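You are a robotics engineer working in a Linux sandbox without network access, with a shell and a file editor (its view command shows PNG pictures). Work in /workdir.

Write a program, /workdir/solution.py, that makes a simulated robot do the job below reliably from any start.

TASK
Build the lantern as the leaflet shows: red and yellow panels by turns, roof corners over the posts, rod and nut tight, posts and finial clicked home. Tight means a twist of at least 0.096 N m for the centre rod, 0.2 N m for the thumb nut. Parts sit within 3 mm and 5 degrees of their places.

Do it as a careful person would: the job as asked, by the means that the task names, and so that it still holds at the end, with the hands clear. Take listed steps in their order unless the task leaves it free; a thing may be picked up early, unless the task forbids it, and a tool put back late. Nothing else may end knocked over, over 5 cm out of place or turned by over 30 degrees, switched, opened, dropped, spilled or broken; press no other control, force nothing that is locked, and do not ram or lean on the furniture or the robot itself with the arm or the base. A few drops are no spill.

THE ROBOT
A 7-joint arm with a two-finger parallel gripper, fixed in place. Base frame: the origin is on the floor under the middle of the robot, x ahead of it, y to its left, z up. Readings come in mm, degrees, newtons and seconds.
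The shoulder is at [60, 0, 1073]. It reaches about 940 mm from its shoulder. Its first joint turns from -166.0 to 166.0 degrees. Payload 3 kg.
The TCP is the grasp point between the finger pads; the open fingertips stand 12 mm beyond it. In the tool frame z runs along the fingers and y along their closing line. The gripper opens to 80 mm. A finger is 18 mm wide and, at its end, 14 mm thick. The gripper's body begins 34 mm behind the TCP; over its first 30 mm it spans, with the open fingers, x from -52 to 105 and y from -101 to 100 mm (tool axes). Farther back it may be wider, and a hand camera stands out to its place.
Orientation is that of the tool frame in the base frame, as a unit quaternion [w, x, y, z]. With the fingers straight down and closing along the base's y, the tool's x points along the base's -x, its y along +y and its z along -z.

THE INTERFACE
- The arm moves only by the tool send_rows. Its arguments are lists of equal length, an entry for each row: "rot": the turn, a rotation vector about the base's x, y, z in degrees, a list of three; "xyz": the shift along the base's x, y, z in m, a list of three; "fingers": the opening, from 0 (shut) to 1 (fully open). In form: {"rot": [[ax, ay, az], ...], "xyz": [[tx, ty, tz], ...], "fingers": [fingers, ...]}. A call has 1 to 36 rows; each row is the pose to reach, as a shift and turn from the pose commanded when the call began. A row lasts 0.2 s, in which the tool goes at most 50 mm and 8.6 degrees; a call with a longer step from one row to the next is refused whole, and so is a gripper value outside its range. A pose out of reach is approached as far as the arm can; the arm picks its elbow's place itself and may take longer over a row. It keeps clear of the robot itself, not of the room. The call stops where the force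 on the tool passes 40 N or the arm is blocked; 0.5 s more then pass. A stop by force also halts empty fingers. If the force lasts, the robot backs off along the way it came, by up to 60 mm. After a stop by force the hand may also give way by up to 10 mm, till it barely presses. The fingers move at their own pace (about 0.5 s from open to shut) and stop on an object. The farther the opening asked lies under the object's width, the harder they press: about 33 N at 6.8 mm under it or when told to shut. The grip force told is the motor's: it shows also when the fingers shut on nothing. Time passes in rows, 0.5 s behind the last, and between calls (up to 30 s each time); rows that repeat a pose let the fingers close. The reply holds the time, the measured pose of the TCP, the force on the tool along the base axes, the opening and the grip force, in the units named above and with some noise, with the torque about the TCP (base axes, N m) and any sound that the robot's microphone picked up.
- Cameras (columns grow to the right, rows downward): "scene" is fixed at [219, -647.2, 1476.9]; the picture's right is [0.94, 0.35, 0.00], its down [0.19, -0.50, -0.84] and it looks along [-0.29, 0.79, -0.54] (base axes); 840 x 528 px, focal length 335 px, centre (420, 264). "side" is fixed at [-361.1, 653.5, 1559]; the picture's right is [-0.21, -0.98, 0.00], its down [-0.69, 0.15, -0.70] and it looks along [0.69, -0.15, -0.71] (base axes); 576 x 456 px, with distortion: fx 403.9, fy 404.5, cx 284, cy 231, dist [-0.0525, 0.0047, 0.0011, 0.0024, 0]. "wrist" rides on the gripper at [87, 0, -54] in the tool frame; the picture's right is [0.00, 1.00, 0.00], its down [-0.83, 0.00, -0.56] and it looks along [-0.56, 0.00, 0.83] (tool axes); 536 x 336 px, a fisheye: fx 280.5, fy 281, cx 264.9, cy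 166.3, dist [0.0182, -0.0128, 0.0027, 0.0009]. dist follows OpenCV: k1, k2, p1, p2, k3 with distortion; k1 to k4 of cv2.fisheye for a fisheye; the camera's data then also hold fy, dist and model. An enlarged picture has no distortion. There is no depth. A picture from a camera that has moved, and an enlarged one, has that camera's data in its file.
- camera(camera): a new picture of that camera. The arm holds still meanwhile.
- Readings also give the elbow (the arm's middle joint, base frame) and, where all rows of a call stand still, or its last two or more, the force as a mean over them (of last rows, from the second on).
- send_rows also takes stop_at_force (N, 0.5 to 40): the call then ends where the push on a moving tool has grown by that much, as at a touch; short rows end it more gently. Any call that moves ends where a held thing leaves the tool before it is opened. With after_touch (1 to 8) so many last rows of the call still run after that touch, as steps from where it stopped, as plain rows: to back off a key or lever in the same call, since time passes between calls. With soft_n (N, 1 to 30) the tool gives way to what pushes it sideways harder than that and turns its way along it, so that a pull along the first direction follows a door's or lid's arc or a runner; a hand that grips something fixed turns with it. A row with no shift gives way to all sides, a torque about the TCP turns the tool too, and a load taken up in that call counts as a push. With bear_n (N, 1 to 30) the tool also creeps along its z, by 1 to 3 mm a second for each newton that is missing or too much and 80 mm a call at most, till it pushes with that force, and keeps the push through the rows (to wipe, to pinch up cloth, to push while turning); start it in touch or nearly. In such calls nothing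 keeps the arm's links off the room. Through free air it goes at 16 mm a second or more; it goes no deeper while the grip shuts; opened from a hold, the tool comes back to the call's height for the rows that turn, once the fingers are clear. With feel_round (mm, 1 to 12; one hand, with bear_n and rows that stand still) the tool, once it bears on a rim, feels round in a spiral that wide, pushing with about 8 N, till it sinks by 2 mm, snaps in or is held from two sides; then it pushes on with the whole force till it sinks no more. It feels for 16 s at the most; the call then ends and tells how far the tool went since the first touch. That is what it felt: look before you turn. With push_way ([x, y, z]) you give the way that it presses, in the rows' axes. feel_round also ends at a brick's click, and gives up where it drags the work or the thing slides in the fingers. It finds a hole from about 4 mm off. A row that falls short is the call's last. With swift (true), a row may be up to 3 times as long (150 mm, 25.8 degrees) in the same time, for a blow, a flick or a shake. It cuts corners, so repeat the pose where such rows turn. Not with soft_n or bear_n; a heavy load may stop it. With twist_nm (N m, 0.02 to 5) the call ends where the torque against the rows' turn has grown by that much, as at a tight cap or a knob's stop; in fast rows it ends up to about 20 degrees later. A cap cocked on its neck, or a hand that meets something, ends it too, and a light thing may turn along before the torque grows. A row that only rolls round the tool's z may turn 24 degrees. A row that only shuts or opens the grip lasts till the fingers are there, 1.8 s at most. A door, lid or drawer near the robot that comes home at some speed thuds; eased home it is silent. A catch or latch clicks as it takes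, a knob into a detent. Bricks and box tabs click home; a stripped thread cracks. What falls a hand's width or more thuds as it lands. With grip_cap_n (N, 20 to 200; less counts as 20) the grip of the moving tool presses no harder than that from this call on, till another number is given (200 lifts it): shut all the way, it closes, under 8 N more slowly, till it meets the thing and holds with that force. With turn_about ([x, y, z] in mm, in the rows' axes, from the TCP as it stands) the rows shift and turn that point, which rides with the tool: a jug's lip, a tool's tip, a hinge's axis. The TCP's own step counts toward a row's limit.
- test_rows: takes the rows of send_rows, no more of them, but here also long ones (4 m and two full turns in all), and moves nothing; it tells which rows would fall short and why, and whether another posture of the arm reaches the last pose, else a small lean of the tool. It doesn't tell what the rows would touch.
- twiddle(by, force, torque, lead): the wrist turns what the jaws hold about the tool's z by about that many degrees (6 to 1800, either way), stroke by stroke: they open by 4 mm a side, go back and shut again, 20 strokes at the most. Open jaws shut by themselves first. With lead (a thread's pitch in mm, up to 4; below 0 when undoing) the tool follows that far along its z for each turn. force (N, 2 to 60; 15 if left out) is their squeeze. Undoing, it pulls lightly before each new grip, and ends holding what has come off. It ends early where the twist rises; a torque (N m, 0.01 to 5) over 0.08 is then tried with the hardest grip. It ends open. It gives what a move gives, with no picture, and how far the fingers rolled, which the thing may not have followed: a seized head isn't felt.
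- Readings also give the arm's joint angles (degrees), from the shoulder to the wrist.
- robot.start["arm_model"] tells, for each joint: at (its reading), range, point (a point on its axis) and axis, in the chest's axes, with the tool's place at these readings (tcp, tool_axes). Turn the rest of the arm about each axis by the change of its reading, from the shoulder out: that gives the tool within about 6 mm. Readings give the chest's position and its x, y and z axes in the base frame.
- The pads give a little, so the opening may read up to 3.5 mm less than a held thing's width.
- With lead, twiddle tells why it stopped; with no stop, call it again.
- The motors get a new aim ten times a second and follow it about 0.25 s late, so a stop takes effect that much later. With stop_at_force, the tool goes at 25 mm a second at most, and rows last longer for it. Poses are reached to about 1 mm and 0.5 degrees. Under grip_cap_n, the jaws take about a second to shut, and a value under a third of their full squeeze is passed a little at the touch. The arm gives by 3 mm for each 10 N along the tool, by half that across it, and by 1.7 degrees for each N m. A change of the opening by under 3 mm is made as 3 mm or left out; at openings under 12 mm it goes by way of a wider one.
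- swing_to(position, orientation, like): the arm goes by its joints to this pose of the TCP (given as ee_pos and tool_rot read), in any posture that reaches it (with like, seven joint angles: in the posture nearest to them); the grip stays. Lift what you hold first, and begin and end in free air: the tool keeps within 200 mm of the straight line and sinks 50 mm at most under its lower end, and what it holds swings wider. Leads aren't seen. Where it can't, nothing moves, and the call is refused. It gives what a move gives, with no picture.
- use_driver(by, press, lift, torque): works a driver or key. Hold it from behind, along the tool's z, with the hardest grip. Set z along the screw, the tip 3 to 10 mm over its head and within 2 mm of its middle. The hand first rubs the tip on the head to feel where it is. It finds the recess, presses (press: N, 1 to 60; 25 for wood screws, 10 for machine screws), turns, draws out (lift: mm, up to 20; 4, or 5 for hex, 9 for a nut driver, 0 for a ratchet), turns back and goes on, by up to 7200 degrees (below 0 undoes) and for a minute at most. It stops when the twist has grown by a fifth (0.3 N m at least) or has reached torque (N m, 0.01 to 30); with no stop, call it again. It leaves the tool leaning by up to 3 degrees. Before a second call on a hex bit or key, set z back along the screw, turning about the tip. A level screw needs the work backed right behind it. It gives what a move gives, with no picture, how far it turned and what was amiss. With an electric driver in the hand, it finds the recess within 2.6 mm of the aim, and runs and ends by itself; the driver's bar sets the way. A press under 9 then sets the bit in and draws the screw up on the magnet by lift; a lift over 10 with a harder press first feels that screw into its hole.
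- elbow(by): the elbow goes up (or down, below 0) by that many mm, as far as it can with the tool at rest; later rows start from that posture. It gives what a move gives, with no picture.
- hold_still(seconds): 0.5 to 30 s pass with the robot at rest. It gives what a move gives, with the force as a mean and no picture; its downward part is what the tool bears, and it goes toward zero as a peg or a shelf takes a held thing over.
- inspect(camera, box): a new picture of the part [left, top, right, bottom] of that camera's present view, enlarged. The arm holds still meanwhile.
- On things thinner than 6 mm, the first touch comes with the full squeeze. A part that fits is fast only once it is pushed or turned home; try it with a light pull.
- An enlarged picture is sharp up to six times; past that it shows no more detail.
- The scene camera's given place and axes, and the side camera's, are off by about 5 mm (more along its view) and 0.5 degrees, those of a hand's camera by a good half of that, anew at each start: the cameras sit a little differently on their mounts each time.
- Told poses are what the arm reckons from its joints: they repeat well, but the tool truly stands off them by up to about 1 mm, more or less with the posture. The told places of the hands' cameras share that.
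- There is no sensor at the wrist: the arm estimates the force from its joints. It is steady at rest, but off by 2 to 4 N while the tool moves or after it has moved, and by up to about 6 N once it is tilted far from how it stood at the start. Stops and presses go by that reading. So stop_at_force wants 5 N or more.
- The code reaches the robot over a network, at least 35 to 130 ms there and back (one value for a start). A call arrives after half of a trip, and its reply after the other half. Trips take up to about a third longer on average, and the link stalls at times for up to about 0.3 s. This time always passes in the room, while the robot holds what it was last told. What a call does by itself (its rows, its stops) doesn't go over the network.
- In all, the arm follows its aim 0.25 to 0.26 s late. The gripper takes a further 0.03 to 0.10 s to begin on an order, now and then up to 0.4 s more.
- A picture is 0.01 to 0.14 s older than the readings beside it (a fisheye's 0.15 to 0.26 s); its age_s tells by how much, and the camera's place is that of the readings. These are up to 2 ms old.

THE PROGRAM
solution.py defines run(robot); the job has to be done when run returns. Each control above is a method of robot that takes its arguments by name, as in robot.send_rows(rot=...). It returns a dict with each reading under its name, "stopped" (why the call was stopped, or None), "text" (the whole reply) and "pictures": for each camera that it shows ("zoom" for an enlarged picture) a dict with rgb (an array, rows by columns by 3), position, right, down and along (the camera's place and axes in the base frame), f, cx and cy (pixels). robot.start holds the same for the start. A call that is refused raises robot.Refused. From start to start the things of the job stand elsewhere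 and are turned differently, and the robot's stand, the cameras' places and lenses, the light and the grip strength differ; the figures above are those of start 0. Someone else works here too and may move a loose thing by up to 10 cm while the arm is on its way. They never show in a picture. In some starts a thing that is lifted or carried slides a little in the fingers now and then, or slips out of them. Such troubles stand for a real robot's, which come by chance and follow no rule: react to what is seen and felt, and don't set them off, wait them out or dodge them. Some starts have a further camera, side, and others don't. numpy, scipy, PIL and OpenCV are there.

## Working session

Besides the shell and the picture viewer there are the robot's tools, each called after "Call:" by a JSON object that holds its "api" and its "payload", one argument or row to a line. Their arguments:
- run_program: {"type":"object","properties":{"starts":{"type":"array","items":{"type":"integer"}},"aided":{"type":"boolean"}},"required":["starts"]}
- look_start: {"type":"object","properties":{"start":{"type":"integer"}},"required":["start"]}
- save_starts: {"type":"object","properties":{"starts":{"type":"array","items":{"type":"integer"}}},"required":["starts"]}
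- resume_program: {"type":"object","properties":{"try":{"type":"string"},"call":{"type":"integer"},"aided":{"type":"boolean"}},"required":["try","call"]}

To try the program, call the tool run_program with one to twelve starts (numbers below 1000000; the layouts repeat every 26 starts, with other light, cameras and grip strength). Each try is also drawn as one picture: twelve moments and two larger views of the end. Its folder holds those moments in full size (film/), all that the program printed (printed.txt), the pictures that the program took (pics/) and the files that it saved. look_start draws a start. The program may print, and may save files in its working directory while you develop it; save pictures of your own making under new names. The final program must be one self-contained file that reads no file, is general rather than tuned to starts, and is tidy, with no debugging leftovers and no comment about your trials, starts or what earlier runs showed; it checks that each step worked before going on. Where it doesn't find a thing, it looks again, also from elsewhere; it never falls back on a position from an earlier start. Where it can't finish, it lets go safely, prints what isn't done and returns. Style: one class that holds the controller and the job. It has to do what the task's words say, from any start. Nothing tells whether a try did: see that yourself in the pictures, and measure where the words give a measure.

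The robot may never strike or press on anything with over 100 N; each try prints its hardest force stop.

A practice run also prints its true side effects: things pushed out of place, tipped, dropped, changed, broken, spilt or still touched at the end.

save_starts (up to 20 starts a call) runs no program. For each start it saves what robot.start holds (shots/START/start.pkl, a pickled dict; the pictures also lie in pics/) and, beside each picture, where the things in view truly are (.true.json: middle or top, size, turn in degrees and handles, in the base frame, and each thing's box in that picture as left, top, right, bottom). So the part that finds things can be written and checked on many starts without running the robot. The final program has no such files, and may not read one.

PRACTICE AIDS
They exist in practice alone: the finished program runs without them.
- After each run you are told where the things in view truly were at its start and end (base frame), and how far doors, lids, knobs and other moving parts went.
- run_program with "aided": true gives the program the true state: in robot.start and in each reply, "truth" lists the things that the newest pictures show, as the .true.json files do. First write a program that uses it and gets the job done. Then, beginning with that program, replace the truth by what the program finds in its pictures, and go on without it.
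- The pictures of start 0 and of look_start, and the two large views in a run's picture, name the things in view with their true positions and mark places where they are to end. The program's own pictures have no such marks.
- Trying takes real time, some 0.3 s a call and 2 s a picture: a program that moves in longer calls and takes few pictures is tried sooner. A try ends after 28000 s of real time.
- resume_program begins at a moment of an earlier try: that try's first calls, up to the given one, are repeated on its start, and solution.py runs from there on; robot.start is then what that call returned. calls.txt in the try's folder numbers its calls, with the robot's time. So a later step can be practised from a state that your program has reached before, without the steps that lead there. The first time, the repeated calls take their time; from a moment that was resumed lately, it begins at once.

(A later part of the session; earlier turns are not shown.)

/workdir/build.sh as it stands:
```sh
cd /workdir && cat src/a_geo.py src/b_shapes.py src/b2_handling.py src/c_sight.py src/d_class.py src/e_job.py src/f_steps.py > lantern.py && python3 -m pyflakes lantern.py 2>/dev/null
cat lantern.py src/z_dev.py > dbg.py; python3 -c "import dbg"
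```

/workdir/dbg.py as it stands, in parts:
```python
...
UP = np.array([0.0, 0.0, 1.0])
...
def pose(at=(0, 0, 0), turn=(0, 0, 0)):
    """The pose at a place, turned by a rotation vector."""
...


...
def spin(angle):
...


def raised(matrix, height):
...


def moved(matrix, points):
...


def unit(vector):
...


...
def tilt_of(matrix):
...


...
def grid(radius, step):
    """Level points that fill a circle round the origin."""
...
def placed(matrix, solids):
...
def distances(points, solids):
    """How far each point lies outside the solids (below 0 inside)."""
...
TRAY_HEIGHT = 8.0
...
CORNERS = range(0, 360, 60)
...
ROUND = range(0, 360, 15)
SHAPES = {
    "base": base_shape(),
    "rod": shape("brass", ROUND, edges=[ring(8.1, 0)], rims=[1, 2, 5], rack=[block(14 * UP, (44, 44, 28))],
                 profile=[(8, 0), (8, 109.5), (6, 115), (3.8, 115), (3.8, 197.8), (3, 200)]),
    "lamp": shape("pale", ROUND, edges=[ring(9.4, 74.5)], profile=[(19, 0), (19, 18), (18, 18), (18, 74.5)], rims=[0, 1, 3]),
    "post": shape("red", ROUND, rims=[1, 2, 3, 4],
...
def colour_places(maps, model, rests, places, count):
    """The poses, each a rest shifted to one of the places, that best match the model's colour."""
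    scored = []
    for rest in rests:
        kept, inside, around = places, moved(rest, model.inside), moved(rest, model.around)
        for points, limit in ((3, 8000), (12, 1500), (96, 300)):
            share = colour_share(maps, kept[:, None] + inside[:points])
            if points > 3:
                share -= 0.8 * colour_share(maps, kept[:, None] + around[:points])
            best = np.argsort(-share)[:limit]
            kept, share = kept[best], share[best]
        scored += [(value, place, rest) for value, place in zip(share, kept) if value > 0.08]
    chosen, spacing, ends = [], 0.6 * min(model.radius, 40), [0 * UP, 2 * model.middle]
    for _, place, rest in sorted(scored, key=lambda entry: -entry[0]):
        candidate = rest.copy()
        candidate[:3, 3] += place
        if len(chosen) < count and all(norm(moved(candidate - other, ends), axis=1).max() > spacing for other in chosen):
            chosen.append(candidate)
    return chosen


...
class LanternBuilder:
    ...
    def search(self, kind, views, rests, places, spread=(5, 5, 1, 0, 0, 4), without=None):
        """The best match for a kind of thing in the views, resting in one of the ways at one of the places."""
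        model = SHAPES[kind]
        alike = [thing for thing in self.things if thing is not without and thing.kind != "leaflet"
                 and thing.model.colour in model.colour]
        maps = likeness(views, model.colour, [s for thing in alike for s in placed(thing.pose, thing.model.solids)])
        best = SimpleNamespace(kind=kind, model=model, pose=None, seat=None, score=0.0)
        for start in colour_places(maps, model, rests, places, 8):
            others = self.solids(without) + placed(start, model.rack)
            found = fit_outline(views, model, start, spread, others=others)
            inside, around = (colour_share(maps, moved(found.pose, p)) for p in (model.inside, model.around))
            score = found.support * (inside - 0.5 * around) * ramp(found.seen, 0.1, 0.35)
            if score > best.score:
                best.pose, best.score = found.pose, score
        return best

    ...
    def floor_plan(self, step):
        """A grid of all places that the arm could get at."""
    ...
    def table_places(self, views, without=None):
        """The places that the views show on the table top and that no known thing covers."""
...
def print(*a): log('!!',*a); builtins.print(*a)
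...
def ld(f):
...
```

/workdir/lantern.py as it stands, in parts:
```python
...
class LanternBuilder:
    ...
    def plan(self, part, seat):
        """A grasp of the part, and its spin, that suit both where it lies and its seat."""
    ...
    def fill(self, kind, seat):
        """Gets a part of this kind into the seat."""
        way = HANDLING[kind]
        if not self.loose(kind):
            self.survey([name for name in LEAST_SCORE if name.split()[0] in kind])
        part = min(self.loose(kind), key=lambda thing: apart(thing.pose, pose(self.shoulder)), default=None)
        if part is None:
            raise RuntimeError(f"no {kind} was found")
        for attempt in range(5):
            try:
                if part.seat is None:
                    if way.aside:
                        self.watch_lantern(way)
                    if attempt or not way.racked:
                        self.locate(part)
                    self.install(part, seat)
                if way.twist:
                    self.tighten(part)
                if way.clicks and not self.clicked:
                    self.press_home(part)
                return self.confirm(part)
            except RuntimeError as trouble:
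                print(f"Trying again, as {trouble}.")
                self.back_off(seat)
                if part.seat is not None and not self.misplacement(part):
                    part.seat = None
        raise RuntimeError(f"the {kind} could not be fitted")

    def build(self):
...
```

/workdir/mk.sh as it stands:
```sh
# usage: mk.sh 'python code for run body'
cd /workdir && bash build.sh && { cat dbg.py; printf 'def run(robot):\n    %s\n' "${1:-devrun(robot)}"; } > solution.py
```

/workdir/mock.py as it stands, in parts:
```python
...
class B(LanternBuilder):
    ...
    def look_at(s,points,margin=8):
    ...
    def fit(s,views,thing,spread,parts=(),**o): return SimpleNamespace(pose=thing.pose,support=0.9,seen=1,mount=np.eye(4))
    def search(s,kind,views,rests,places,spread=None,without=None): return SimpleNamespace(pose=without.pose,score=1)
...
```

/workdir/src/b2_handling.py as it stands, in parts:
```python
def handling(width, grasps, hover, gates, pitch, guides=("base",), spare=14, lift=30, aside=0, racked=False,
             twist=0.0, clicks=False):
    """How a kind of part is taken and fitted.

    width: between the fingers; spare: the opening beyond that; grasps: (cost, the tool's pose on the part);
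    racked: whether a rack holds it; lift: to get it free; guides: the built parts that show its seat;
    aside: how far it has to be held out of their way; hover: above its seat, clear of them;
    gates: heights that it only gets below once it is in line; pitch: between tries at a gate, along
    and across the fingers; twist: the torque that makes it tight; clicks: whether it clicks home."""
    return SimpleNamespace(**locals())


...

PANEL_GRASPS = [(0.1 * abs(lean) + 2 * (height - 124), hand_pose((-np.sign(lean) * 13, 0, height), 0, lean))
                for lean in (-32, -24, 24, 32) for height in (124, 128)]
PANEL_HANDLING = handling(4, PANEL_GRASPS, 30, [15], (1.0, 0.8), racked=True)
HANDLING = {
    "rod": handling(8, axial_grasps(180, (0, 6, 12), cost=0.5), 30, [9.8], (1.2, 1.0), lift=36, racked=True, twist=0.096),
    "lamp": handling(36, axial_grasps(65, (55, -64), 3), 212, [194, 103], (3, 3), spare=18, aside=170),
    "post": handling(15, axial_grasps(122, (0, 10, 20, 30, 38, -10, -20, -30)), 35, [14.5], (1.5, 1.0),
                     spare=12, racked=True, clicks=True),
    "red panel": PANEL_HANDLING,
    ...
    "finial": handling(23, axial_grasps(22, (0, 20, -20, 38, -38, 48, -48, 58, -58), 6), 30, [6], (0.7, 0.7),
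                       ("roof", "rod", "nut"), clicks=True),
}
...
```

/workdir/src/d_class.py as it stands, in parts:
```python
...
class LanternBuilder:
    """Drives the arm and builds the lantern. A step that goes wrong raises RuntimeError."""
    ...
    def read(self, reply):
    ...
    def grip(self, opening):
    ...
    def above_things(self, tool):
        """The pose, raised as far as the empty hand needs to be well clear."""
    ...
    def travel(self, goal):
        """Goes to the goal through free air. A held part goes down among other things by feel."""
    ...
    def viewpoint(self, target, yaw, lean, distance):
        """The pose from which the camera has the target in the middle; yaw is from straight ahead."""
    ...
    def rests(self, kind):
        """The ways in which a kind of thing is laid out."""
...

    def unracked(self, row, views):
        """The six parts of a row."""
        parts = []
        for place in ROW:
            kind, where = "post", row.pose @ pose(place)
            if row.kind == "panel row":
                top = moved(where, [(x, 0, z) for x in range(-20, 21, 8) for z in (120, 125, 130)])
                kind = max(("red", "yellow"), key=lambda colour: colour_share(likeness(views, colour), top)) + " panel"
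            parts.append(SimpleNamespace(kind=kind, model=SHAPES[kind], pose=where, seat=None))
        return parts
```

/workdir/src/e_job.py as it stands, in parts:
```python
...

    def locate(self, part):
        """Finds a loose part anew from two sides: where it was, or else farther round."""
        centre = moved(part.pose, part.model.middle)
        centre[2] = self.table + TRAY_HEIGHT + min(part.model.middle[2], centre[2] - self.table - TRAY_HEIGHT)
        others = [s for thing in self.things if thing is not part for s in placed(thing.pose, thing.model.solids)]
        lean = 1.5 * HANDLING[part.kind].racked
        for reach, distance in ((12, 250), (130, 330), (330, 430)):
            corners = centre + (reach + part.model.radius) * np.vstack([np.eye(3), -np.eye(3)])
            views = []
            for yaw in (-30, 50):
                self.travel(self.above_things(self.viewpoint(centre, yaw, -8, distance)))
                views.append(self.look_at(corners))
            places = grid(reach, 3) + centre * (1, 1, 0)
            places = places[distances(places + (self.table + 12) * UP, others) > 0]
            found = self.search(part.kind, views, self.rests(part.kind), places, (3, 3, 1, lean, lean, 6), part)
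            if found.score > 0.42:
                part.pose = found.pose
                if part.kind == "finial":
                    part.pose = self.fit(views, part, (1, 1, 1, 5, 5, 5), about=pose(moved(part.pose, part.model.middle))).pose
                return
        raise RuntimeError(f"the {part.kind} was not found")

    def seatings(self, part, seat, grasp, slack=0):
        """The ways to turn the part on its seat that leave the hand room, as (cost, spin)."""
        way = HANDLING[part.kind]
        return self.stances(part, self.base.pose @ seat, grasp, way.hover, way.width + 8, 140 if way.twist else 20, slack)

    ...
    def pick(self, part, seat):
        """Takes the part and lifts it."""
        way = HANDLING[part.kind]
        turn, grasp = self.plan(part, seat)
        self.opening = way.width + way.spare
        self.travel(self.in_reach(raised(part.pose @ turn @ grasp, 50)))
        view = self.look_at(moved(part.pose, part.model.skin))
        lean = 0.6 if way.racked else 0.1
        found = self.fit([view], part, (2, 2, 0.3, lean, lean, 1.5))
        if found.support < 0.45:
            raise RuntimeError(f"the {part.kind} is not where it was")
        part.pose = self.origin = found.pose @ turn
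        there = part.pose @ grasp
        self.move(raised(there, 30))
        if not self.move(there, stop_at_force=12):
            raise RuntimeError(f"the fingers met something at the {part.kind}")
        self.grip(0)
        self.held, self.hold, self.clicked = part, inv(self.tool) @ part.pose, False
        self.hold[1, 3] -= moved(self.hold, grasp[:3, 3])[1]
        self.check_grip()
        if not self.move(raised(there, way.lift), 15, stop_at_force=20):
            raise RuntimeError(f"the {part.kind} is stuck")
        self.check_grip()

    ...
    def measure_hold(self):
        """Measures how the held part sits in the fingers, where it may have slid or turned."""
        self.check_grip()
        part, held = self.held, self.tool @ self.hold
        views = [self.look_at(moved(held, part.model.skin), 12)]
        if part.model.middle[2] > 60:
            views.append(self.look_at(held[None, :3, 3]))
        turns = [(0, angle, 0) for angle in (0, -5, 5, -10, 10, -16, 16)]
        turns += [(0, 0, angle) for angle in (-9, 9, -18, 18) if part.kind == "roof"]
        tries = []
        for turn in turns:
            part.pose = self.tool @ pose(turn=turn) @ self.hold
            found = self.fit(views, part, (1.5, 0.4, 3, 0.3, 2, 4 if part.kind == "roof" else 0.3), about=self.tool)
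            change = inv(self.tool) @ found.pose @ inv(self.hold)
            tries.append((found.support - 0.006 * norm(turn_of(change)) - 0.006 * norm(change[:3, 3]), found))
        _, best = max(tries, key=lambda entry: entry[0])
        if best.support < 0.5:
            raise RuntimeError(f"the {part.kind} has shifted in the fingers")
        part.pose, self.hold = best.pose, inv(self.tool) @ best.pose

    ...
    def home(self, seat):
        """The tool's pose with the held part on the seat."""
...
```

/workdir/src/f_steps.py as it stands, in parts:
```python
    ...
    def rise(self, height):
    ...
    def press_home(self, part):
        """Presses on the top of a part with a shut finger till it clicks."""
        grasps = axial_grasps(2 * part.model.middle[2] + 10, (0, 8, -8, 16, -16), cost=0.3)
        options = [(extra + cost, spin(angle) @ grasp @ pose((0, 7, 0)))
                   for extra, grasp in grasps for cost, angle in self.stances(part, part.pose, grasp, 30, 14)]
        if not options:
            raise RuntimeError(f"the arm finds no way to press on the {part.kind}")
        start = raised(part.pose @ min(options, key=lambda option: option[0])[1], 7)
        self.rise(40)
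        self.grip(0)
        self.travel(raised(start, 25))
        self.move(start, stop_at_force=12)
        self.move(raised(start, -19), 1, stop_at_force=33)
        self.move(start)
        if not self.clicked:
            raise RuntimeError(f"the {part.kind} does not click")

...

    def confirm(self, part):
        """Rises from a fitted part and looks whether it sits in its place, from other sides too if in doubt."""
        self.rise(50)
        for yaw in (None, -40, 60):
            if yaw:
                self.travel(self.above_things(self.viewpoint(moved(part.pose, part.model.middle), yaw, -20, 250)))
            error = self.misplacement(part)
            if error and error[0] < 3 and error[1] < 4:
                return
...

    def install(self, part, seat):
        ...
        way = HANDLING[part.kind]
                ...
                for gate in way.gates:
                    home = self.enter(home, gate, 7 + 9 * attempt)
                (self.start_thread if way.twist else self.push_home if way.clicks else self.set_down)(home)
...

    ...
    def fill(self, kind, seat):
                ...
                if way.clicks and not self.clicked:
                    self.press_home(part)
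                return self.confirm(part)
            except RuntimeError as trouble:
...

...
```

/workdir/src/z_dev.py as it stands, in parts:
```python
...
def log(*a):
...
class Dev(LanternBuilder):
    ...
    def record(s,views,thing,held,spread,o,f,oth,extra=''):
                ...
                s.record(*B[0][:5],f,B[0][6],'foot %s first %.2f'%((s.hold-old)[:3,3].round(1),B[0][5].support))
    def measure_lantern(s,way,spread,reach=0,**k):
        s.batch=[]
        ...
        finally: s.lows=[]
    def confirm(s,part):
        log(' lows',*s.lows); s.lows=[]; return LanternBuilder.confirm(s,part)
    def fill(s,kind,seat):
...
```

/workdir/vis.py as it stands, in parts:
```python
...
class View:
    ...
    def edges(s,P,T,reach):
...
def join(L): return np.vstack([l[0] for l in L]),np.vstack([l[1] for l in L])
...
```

```bash
cd /workdir && rm -rf src_old && cp -r src src_old && python3 - <<'E'
import re
def sub(f,a,b,n=1):
    s=open(f).read(); assert s.count(a)>=1,(f,a); open(f,'w').write(s.replace(a,b) if n==0 else s.replace(a,b,n))
s=open('src/e_job.py').read()
a=s.index('    def locate(self, part):'); b=s.index('    def seatings(')
s=s[:a]+'''    def look_round(self, centre, radius, distance, sides):
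        """Views of a round piece of the table from two or three sides."""
        views = []
        for yaw, lean in ((-30, -8), (50, -8), (10, 25))[:sides]:
            self.travel(self.above_things(self.viewpoint(centre, yaw, lean, distance)))
            views.append(self.look_at(centre + radius * np.vstack([np.eye(3), -np.eye(3)])))
        return views

    def locate(self, part):
        """Finds a loose part anew: as it was laid out, or else farther round and however it may have fallen."""
        model, lean = part.model, 1.5 * HANDLING[part.kind].racked
        centre = moved(part.pose, model.middle)
        centre[2] = min(centre[2], self.table + TRAY_HEIGHT + model.middle[2])
        others = [s for thing in self.things if thing is not part for s in placed(thing.pose, thing.model.solids)]
        for reach, distance, sides in ((12, 250, 2), (130, 330, 3), (330, 430, 3)):
            views = self.look_round(centre, reach + model.radius, distance, sides)
            places = grid(reach, 3 + reach // 130) + centre * (1, 1, 0)
            places = places[distances(places + (self.table + 12) * UP, others) > 0]
            finds = [self.search(part.kind, views, self.rests(part.kind), places, (3, 3, 1, lean, lean, 6), part)]
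            if sides == 3:
                finds.append(self.search(part.kind, views, self.falls(part.kind), places, (4, 4, 4, 4, 4, 5), part))
            found = max(finds, key=lambda found: found.score)
            if found.score > 0.42:
                part.pose = found.pose
                if sides == 3:
                    views = self.look_round(moved(part.pose, model.middle), model.radius + 5, 250, 3)
                return self.settle(part, views)
        raise RuntimeError(f"the {part.kind} was not found")

    def settle(self, part, views):
        """Measures a part where it was found. It may be tilted otherwise, lie lower or lie the other way round."""
        start, middle = part.pose, pose(moved(part.pose, part.model.middle))
        fits = [(0.06, self.fit(views, part, (1.5, 1.5, 1, 0.3, 0.3, 2), about=middle))]
        turns = [(0, 0, 0)]
        if tilt_of(start) > 10:
            turns += [angle * unit(np.cross(UP, start[:3, 2])) for angle in (-24, -12, 12, 24, 180)]
        for turn in turns:
            part.pose = middle @ pose(turn=turn) @ inv(middle) @ start
            fits.append((0, self.fit(views, part, (2, 2, 3, 3, 3, 3), about=middle)))
        part.pose = max(fits, key=lambda entry: entry[0] + entry[1].support)[1].pose

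'''+s[b:]
s=s.replace("(0, -5, 5, -10, 10, -16, 16)]","(0, -5, 5, -10, 10, -16, 16, -23, 23)]")
open('src/e_job.py','w').write(s)
sub('src/d_class.py','''    def unracked(''','''    def falls(self, kind):
        """The ways in which a part may stand, lean or lie after a fall, with its middle over the origin."""
        model, poses = SHAPES[kind], []
        for tilt in HANDLING[kind].tilts:
            angles = range(0, 360, 10) if tilt else [0] if model.spins is ROUND else range(0, model.spins[1], 10)
            for angle in angles:
                turned = spin(angle) @ pose(turn=(0, tilt, 0)) @ spin(90) @ pose(-model.middle)
                poses.append(raised(turned, self.table + 3 - moved(turned, model.skin)[:, 2].min()))
        return poses

    def unracked(''')
f='src/b2_handling.py'
sub(f,"twist=0.0, clicks=False):","twist=0.0, clicks=False, tilts=(0,)):")
sub(f,'''whether it clicks home."""''','''whether it clicks home;
    tilts: how it may come to rest after a fall."""''')
sub(f,"PANEL_GRASPS = ","TOPPLED = (0, 20, 40, 60, 78, 90)\nPANEL_GRASPS = ")
sub(f,"(1.0, 0.8), racked=True)","(1.0, 0.8), racked=True, tilts=TOPPLED)")
sub(f,"twist=0.096)","twist=0.096,\n                    tilts=TOPPLED)")
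sub(f,"spare=18, aside=170)","spare=18, aside=170, tilts=(0, 90))")
sub(f,"racked=True, clicks=True)","racked=True, clicks=True, tilts=TOPPLED)")
sub(f,'''"nut"), clicks=True)''','''"nut"), clicks=True, tilts=(0, 83))''')
f='src/f_steps.py'
sub(f,"7 + 9 * attempt","15 + 5 * attempt")
sub(f,'''    def confirm(self, part):''','''    def confirm(self, part, tolerance=3):''')
sub(f,"error[0] < 3 and","error[0] < tolerance and")
sub(f,'''                    self.press_home(part)
''','''                    self.confirm(part, 6)
                    self.press_home(part)
''')
sub(f,'''        self.rise(40)
        self.grip(0)''','''        self.grip(0)''')
s=open('src/z_dev.py').read()
s=s.replace('''    def measure_lantern(s,way''','''    def settle(s,part,views):
        s.batch=[]
        try: LanternBuilder.settle(s,part,views)
        finally:
            B,s.batch=s.batch,None
            k=next((i for i,b in enumerate(B) if b[5].pose is part.pose),0); s.record(*B[k],'settle %d of %s'%(k,' '.join('%.2f'%b[5].support for b in B)))
    def measure_lantern(s,way''').replace("def confirm(s,part):\n        log(' lows',*s.lows); s.lows=[]; return LanternBuilder.confirm(s,part)","def confirm(s,part,*a):\n        log(' lows',*s.lows); s.lows=[]; return LanternBuilder.confirm(s,part,*a)")
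open('src/z_dev.py','w').write(s)
E
cat mock.py; bash build.sh
```

```text
import sys,pickle,time,traceback
from lantern import *
import lantern as LN
from lay import truth
np.set_printoptions(precision=1,suppress=True,linewidth=200)
class Robot:
    def __init__(s,k):
        s.start=pickle.load(open(f'shots/{k}/start.pkl','rb')); s.T=hand_pose(s.start['ee_pos']); w,x,y,z=s.start['tool_rot']; s.T[:3,:3]=Rotation.from_quat([x,y,z,w]).as_matrix(); s.w=80; s.rows=0; s.calls=0; s.b=None; s.worst={}; s.tw=0
    def out(s,**k):
        x,y,z,w=Rotation.from_matrix(s.T[:3,:3]).as_quat(); s.calls+=1
        return dict(ee_pos=s.T[:3,3].copy(),tool_rot=[w,x,y,z],gripper_width=s.w,stopped=None,text='',**k)
    def send_rows(s,rot,xyz,fingers,**k):
        assert len(rot)<=36; T0=s.T.copy(); b=s.b
        for r,x in list(zip(rot,xyz))[:6 if k.get('stop_at_force')==33 else 99]:
            T=pose(turn=r)@T0; T[:3,3]=T0[:3,3]+1000*np.array(x)
            assert norm((T-s.T)[:3,3])<=50 and norm(turn_of(T@inv(s.T)))<=8.6,(norm((T-s.T)[:3,3]),norm(turn_of(T@inv(s.T))))
            s.T=T; s.rows+=1
            p=b.posture(T); rad=norm((T[:3,3]-b.shoulder)[:2])
            for key,val in (('stretch',b.stretch(T)),('-rad',-rad),('yaw',p[2]),('-yaw',-p[2])):
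                if val>s.worst.get(key,(-1e9,))[0]: s.worst[key]=(round(val),b.now)
            if b.table and s.rows%2:
                c=b.clearance(moved(T,ARM_SKIN),b.solids(),b.table+8)
                if -c>s.worst.get('-room',(-1e9,))[0]: s.worst['-room']=(round(-c),b.now,[f.name for f in traceback.extract_stack()][3:-1],p.round())
        s.w=max(fingers[-1]*80,HANDLING[b.now].width-.5 if b.now in HANDLING else 0)
        return s.out(heard='snap' if k.get('stop_at_force')==33 else None)
    def test_rows(s,**k): return 'x'
    def twiddle(s,by,**k):
        r=s.out(**{'fingers rolled':20}); r['stopped']='the twist'; return r
class B(LanternBuilder):
    now='start'
    def look(s): return SimpleNamespace(tool=s.tool,camera=s.tool@LENS)
    def look_at(s,points,margin=8):
        w=SimpleNamespace(**{**vars(s.wide_view),'camera':s.tool@LENS}); sh=within(w,project(w,points)).mean()
        if sh<s.seen.get(s.now,1): s.seen[s.now]=round(float(sh),2)
        return s.look()
    def fit(s,views,thing,spread,parts=(),**o): return SimpleNamespace(pose=thing.pose,support=0.9,seen=1,mount=np.eye(4))
    def search(s,kind,views,rests,places,spread=None,without=None): return SimpleNamespace(pose=without.pose,score=1)
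    def plan(s,part,seat):
        try: return LanternBuilder.plan(s,part,seat)
        except RuntimeError:
            way=HANDLING[part.kind]; print(s.shoulder,[(t.kind,t.pose[:2,3]) for t in s.things if "panel" in t.kind]); [print(s.posture(T),s.stretch(T),s.clearance(moved(T,hand_skin(18)),s.solids(part),0)) for c,g in way.grasps for T in (part.pose@g,part.pose@spin(180)@g)]; print(part.pose[:3,3],(s.base.pose@seat)[:3,3],[(len(s.stances(part,part.pose,g,way.lift,way.width+way.spare)),len(s.seatings(part,seat,g)),[round(s.stretch(raised(s.base.pose@seat@spin(a)@g,way.hover))) for a in (0,180)],[round(s.clearance(moved(s.base.pose@seat@spin(a)@g,hand_skin(12)),s.solids(part),0),1) for a in (0,180)]) for c,g in way.grasps]); raise SystemExit
    def stances(s,*a,**k):
        if k.get('slack')==2: s.notes.append('SLACK '+s.now)
        return LanternBuilder.stances(s,*a,**k)
    def fill(s,kind,seat):
        s.now=kind; LanternBuilder.fill(s,kind,seat)
    def lower(s,home,height,*a,**k): return max(LanternBuilder.lower(s,home,height,*a,**k),0)
    def present(s,*a):
        r=LanternBuilder.present(s,*a)
        if s.now in('finial','lamp','rod'): s.notes.append('%s %s'%(s.now,s.posture(s.home(r)).round()))
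        return r
    def find_base(s):
        T=truth(s.k); s.table=740.
        def add(kind,P): s.things.append(SimpleNamespace(kind=kind,model=SHAPES[kind],pose=P,seat=None)); return s.things[-1]
        g=lambda n:[t for t in T if n in t['name']]
        P=lambda t,z:pose(t['centre'][:2]+[z],(0,0,t['yaw']))
        s.base=add('base',P(g('base')[0],740)); s.base.seat=np.eye(4)
        for kind,n,z in (('rod','rod',748),('lamp','lamp',748),('frame','frame',755),('roof','lantern roof',748),('nut','nut',748)): add(kind,P(g(n)[0],z))
        s.racks+=placed(s.loose('rod')[0].pose,SHAPES['rod'].rack)
        for row,n in (('post row','post'),('panel row','panel')):
            L=sorted(g(n),key=lambda t:norm(np.array(t['centre'][:2])-s.loose('rod')[0].pose[:2,3])); C=np.array([t['centre'] for t in L],float); a=bearing(C[-1]-C[0])-90
            if n=='post': C=C[0]+np.arange(6)[:,None]*50*unit(C[-1]-C[0]); L=[dict(centre=list(c)) for c in C]
            if len(L)<6: raise SystemExit('short row %d'%len(L))
            R=pose([*C.mean(0)[:2],748],(0,0,a)); s.racks+=placed(R,SHAPES[row].rack)
            for t in L: add('post' if n=='post' else t['name'],pose(t['centre'][:2]+[748],(0,0,a)))
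        t=g('finial')[0]; add('finial',pose(t['centre'],(0,0,t['yaw']))@pose(turn=(0,t['tilt'],0))@pose(-16.5*UP))
        s.lift=s.things[-1]
    def survey(s,kinds): pass
for k in map(int,sys.argv[1:]):
    t=time.time(); r=Robot(k); b=B(r); b.k=k; r.b=b; b.seen={}; b.notes=[]
    try: b.build()
    except SystemExit as e: print(k,e); continue
    except Exception: print(traceback.format_exc()[-500:])
    print(k,r.worst,{a:v for a,v in b.seen.items() if v<0.6},*[n for n in dict.fromkeys(b.notes) if 'SLACK' in n],'%.0fs'%(time.time()-t),flush=True)
```

```bash
cd /workdir && grep -h " search" runs/038_*/log.txt runs/037_*/log.txt | awk '{k=$3; v=$4; if($4=="row"){k=$3$4; v=$5}; a[k]=a[k]" "v} END{for(k in a)print k,a[k]}'
```

```text
finial  0.77 0.49 0.74 0.38 0.56 0.37 0.58 0.82 0.45 0.40 0.63 0.00 0.50 0.35 0.54 0.33 0.50 0.82 0.40 0.60 0.60 0.61 0.60 0.62 0.00 0.82 0.71 0.64 0.81 0.41 0.55 0.39 0.56 0.85 0.80 0.49 0.76 0.66 0.39 0.80 0.38 0.77 0.35 0.76 0.39 0.75
rod  0.69 0.76 0.64 0.79 0.69 0.66 0.77 0.69 0.74 0.78 0.81 0.71
nut  0.86 0.75 0.95 0.73 0.92 0.71 0.91 0.67 0.69 0.72 0.79 0.69 0.95 0.67 0.85 0.65 0.95 0.96 0.52 0.94 0.89 0.54
base  0.75 0.70 0.75 0.74 0.76 0.51 0.75 0.72 0.71 0.78 0.77 0.78
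panelrow  0.59 0.59 0.59 0.56 0.54 0.55 0.57 0.55 0.59 0.55 0.55 0.56
frame  0.73 0.73 0.79 0.71 0.79 0.75 0.79 0.69 0.67 0.74 0.70 0.71 0.81 0.72 0.77 0.72 0.79 0.81 0.72 0.80 0.69 0.70 0.75
leaflet  0.86 0.84 0.82 0.83 0.84 0.77 0.81 0.86 0.79 0.82 0.85 0.85
lamp  0.81 0.60 0.78 0.52 0.76 0.48 0.80 0.61 0.70 0.65 0.75 0.50 0.76 0.50 0.81 0.59 0.76 0.64 0.00 0.65 0.77 0.64 0.78 0.55 0.73 0.69
roof  0.75 0.81 0.82 0.27 0.81 0.82 0.78 0.82 0.82 0.64 0.22 0.82 0.78 0.80 0.85 0.79 0.80 0.56 0.81 0.84 0.79 0.83 0.79 0.76 0.78
postrow  0.61 0.70 0.64 0.68 0.58 0.56 0.72 0.65 0.72 0.74 0.73 0.64
```

```bash
cd /workdir && python3 - <<'E'
def sub(f,a,b,n=1):
    s=open(f).read(); assert s.count(a)>=1,(f,a); open(f,'w').write(s.replace(a,b) if n==0 else s.replace(a,b,n))
sub('src/c_sight.py','''    chosen, spacing, ends = [], 0.6 * min(model.radius, 40), [0 * UP, 2 * model.middle]
''','''    chosen, spacing = [], 0.6 * min(model.radius, 40)
    ends = [0 * UP, 2 * model.middle] + ([model.edges[0, :3]] if model.spins is CORNERS else [])
''')
sub('src/d_class.py',"rests, places, 8):","rests, places, 12):")
E
bash build.sh; cat > t11.py <<'E'
import sys,glob,re
from dbg import *
def state(run,name):
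    b=LanternBuilder.__new__(LanternBuilder); b.__dict__.update(pickle.load(open(run+'/'+name+'.pkl','rb')))
    for t in b.things: t.model=SHAPES[t.kind]
    return b
if __name__=='__main__':
  for run in sorted(glob.glob('runs/038_*')):
    step=0; out=[]
    for l in open(run+'/log.txt'):
        if l.startswith('--- step'): step=int(l.split()[2])
        m=re.match(r' search(\d+) #\d+ (base|roof|frame) (\S+)',l)
        if not m: continue
        kind=m.group(2); d=ld(run+'/fit%03d.pkl'%int(m.group(1))); b=state(run,'step%02d'%max(step,1)); part=next(t for t in b.things if t.kind==kind); t=time.time()
        if kind=='base':
            b.things=[]; b.racks=[]
            r=b.search('base',d['views'],[pose(h*UP,(0,0,a)) for a in range(0,60,12) for h in b.shoulder[2]-np.arange(220,450,16)],b.floor_plan(10),(8,8,8,0,0,5))
        elif step==0:
            b.things=b.things[:2+(kind=='frame')]; b.racks=[]; r=b.search(kind,d['views'],b.rests(kind),b.table_places(d['views']),(5,5,1,0,0,6))
        else: r=b.search(kind,d['views'],b.rests(kind),grid(12,3)+part.pose[:3,3]*(1,1,0),(3,3,1,0,0,6),part)
        out.append('%s %s>%.2f(%.0fs)'%(kind,m.group(3),r.score,time.time()-t))
    print(run[5:],*out)
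E
OMP_NUM_THREADS=1 python3 t11.py
```

```text
038_start0 base 0.75>0.75(8s) roof 0.75>0.77(3s) frame 0.73>0.73(4s) frame 0.73>0.73(1s) roof 0.81>0.82(1s)
038_start1 base 0.70>0.70(8s) roof 0.82>0.83(3s) frame 0.79>0.80(4s) frame 0.71>0.71(1s) roof 0.27>0.80(1s) roof 0.81>0.82(1s)
038_start2 base 0.75>0.75(8s) roof 0.82>0.82(3s) frame 0.79>0.79(5s) frame 0.75>0.75(1s) roof 0.78>0.78(1s)
038_start20 base 0.74>0.75(9s) roof 0.82>0.81(3s) frame 0.79>0.79(5s) frame 0.69>0.69(2s) roof 0.82>0.82(1s)
038_start3 base 0.76>0.76(9s) roof 0.64>0.65(3s) frame 0.67>0.67(4s) frame 0.74>0.75(1s) roof 0.22>0.70(1s) roof 0.82>0.83(1s)
038_start4 base 0.51>0.51(9s) roof 0.78>0.78(3s) frame 0.70>0.70(4s) frame 0.71>0.71(1s) roof 0.80>0.83(1s)
038_start5 base 0.75>0.75(8s) roof 0.85>0.85(3s) frame 0.81>0.81(5s) frame 0.72>0.72(1s) roof 0.79>0.79(1s)
038_start6 base 0.72>0.72(8s) roof 0.80>0.83(3s) frame 0.77>0.78(4s) frame 0.72>0.73(1s) roof 0.56>0.56(1s)
```

```bash
cd /workdir && python3 - <<'E'
def sub(f,a,b,n=1):
    s=open(f).read(); assert s.count(a)>=1,(f,a); open(f,'w').write(s.replace(a,b) if n==0 else s.replace(a,b,n))
sub('mock.py',"    def plan(s,part,seat):","    def settle(s,part,views): pass\n    def plan(s,part,seat):")
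sub('mock.py',"class Robot:\n","class Robot:\n    class Refused(Exception): pass\n")
f='src/f_steps.py'
sub(f,'''                return self.confirm(part)
            except RuntimeError as trouble:''','''                return self.confirm(part)
            except (RuntimeError, self.robot.Refused) as trouble:''')
open('src/g_run.py','w').write('''

def run(robot):
    builder = LanternBuilder(robot)
    try:
        builder.build()
        print("The lantern is built.")
    except (RuntimeError, robot.Refused) as trouble:
        print(f"Stopped, as {trouble}. Not fitted: {', '.join(builder.to_do)}.")
''')
sub('build.sh','src/f_steps.py > lantern.py && python3 -m pyflakes lantern.py 2>/dev/null','src/f_steps.py src/g_run.py > lantern.py')
E
bash mk.sh; (OMP_NUM_THREADS=1 python3 mock.py 7 8 9 > m1.txt 2>&1 &  OMP_NUM_THREADS=1 python3 mock.py 12 14 19 > m2.txt 2>&1; wait); cat m1.txt m2.txt | cut -c1-330
cat > t12.py <<'E'
from t11 import *
for run,k,step in (('runs/038_start0',111,18),('runs/038_start2',132,18),('runs/038_start4',115,18),('runs/038_start1',113,18)):
    d=ld(run+'/fit%03d.pkl'%k); b=state(run,'step%02d'%step); part=next(t for t in b.things if t.kind=='finial'); part.pose=d['pose']; t=time.time()
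    b.settle(part,d['views']); print(moved(part.pose,part.model.middle),tilt_of(part.pose),time.time()-t)
    if k==132:
        t=time.time(); r=b.search('finial',d['views'],b.falls('finial'),grid(130,4)+part.pose[:3,3]*(1,1,0),(4,4,4,4,4,5),part); print(r.score,moved(r.pose,part.model.middle),tilt_of(r.pose),time.time()-t)
E
OMP_NUM_THREADS=1 python3 t12.py; grep -h finial runs/038_start2/truth.txt | tail -1 | grep -o "('roof finial[^)]*)"
```

```text
7 {'stretch': (714, 'red panel'), '-rad': (-405, 'rod'), 'yaw': (145, 'nut'), '-yaw': (100, 'rod'), '-room': (-1, 'post', ['fill', 'install', 'push_home', 'lower', 'lower', 'move', 'send'], array([ 0.,  0., 24.]))} {} 17s
8 {'stretch': (714, 'post'), '-rad': (-507, 'rod'), 'yaw': (146, 'nut'), '-yaw': (100, 'rod'), '-room': (-1, 'post', ['fill', 'install', 'push_home', 'lower', 'lower', 'move', 'send'], array([-0., -0.,  7.]))} {} 16s
9 {'stretch': (714, 'roof'), '-rad': (-532, 'rod'), 'yaw': (140, 'rod'), '-yaw': (100, 'rod'), '-room': (0, 'post', ['fill', 'install', 'push_home', 'lower', 'lower', 'move', 'send'], array([-0.,  0., 14.]))} {} 16s
12 {'stretch': (714, 'post'), '-rad': (-475, 'rod'), 'yaw': (133, 'rod'), '-yaw': (100, 'nut'), '-room': (-1, 'post', ['fill', 'install', 'push_home', 'lower', 'lower', 'move', 'send'], array([-0., -0., 22.]))} {} 15s
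14 {'stretch': (714, 'yellow panel'), '-rad': (-336, 'rod'), 'yaw': (134, 'rod'), '-yaw': (100, 'rod'), '-room': (0, 'post', ['fill', 'install', 'push_home', 'lower', 'lower', 'move', 'send'], array([ 0.,  0., 14.]))} {} 17s
19 {'stretch': (715, 'post'), '-rad': (-459, 'rod'), 'yaw': (181, 'finial'), '-yaw': (100, 'nut'), '-room': (-1, 'post', ['fill', 'install', 'push_home', 'lower', 'lower', 'move', 'send'], array([ 0.,  0., 27.]))} {} 16s
[ 30.58 699.16 757.66] 80.91421921714213 1.4846725463867188
[370.78 335.59 751.49] 81.90317564795721 1.4582250118255615
0.7934559998286058 [370.73 335.57 751.27] 81.3347869099814 4.289921283721924
[ 48.79 617.66 765.7 ] 0.03955159729730181 0.33411359786987305
[163.91 582.04 758.6 ] 82.75503971669961 1.5029850006103516
('roof finial', [371.0, 336.0, 751.0], 96.0, 81)
```

```bash
cd /workdir
tail -3 solution.py
```

```text
    d={**ld(f),**k}; t=time.time(); r=fit_outline(d['views'],d['model'],d['pose'],d['spread'],others=d['others'],**d['o']); return d,r
def run(robot):
    devrun(robot)
```

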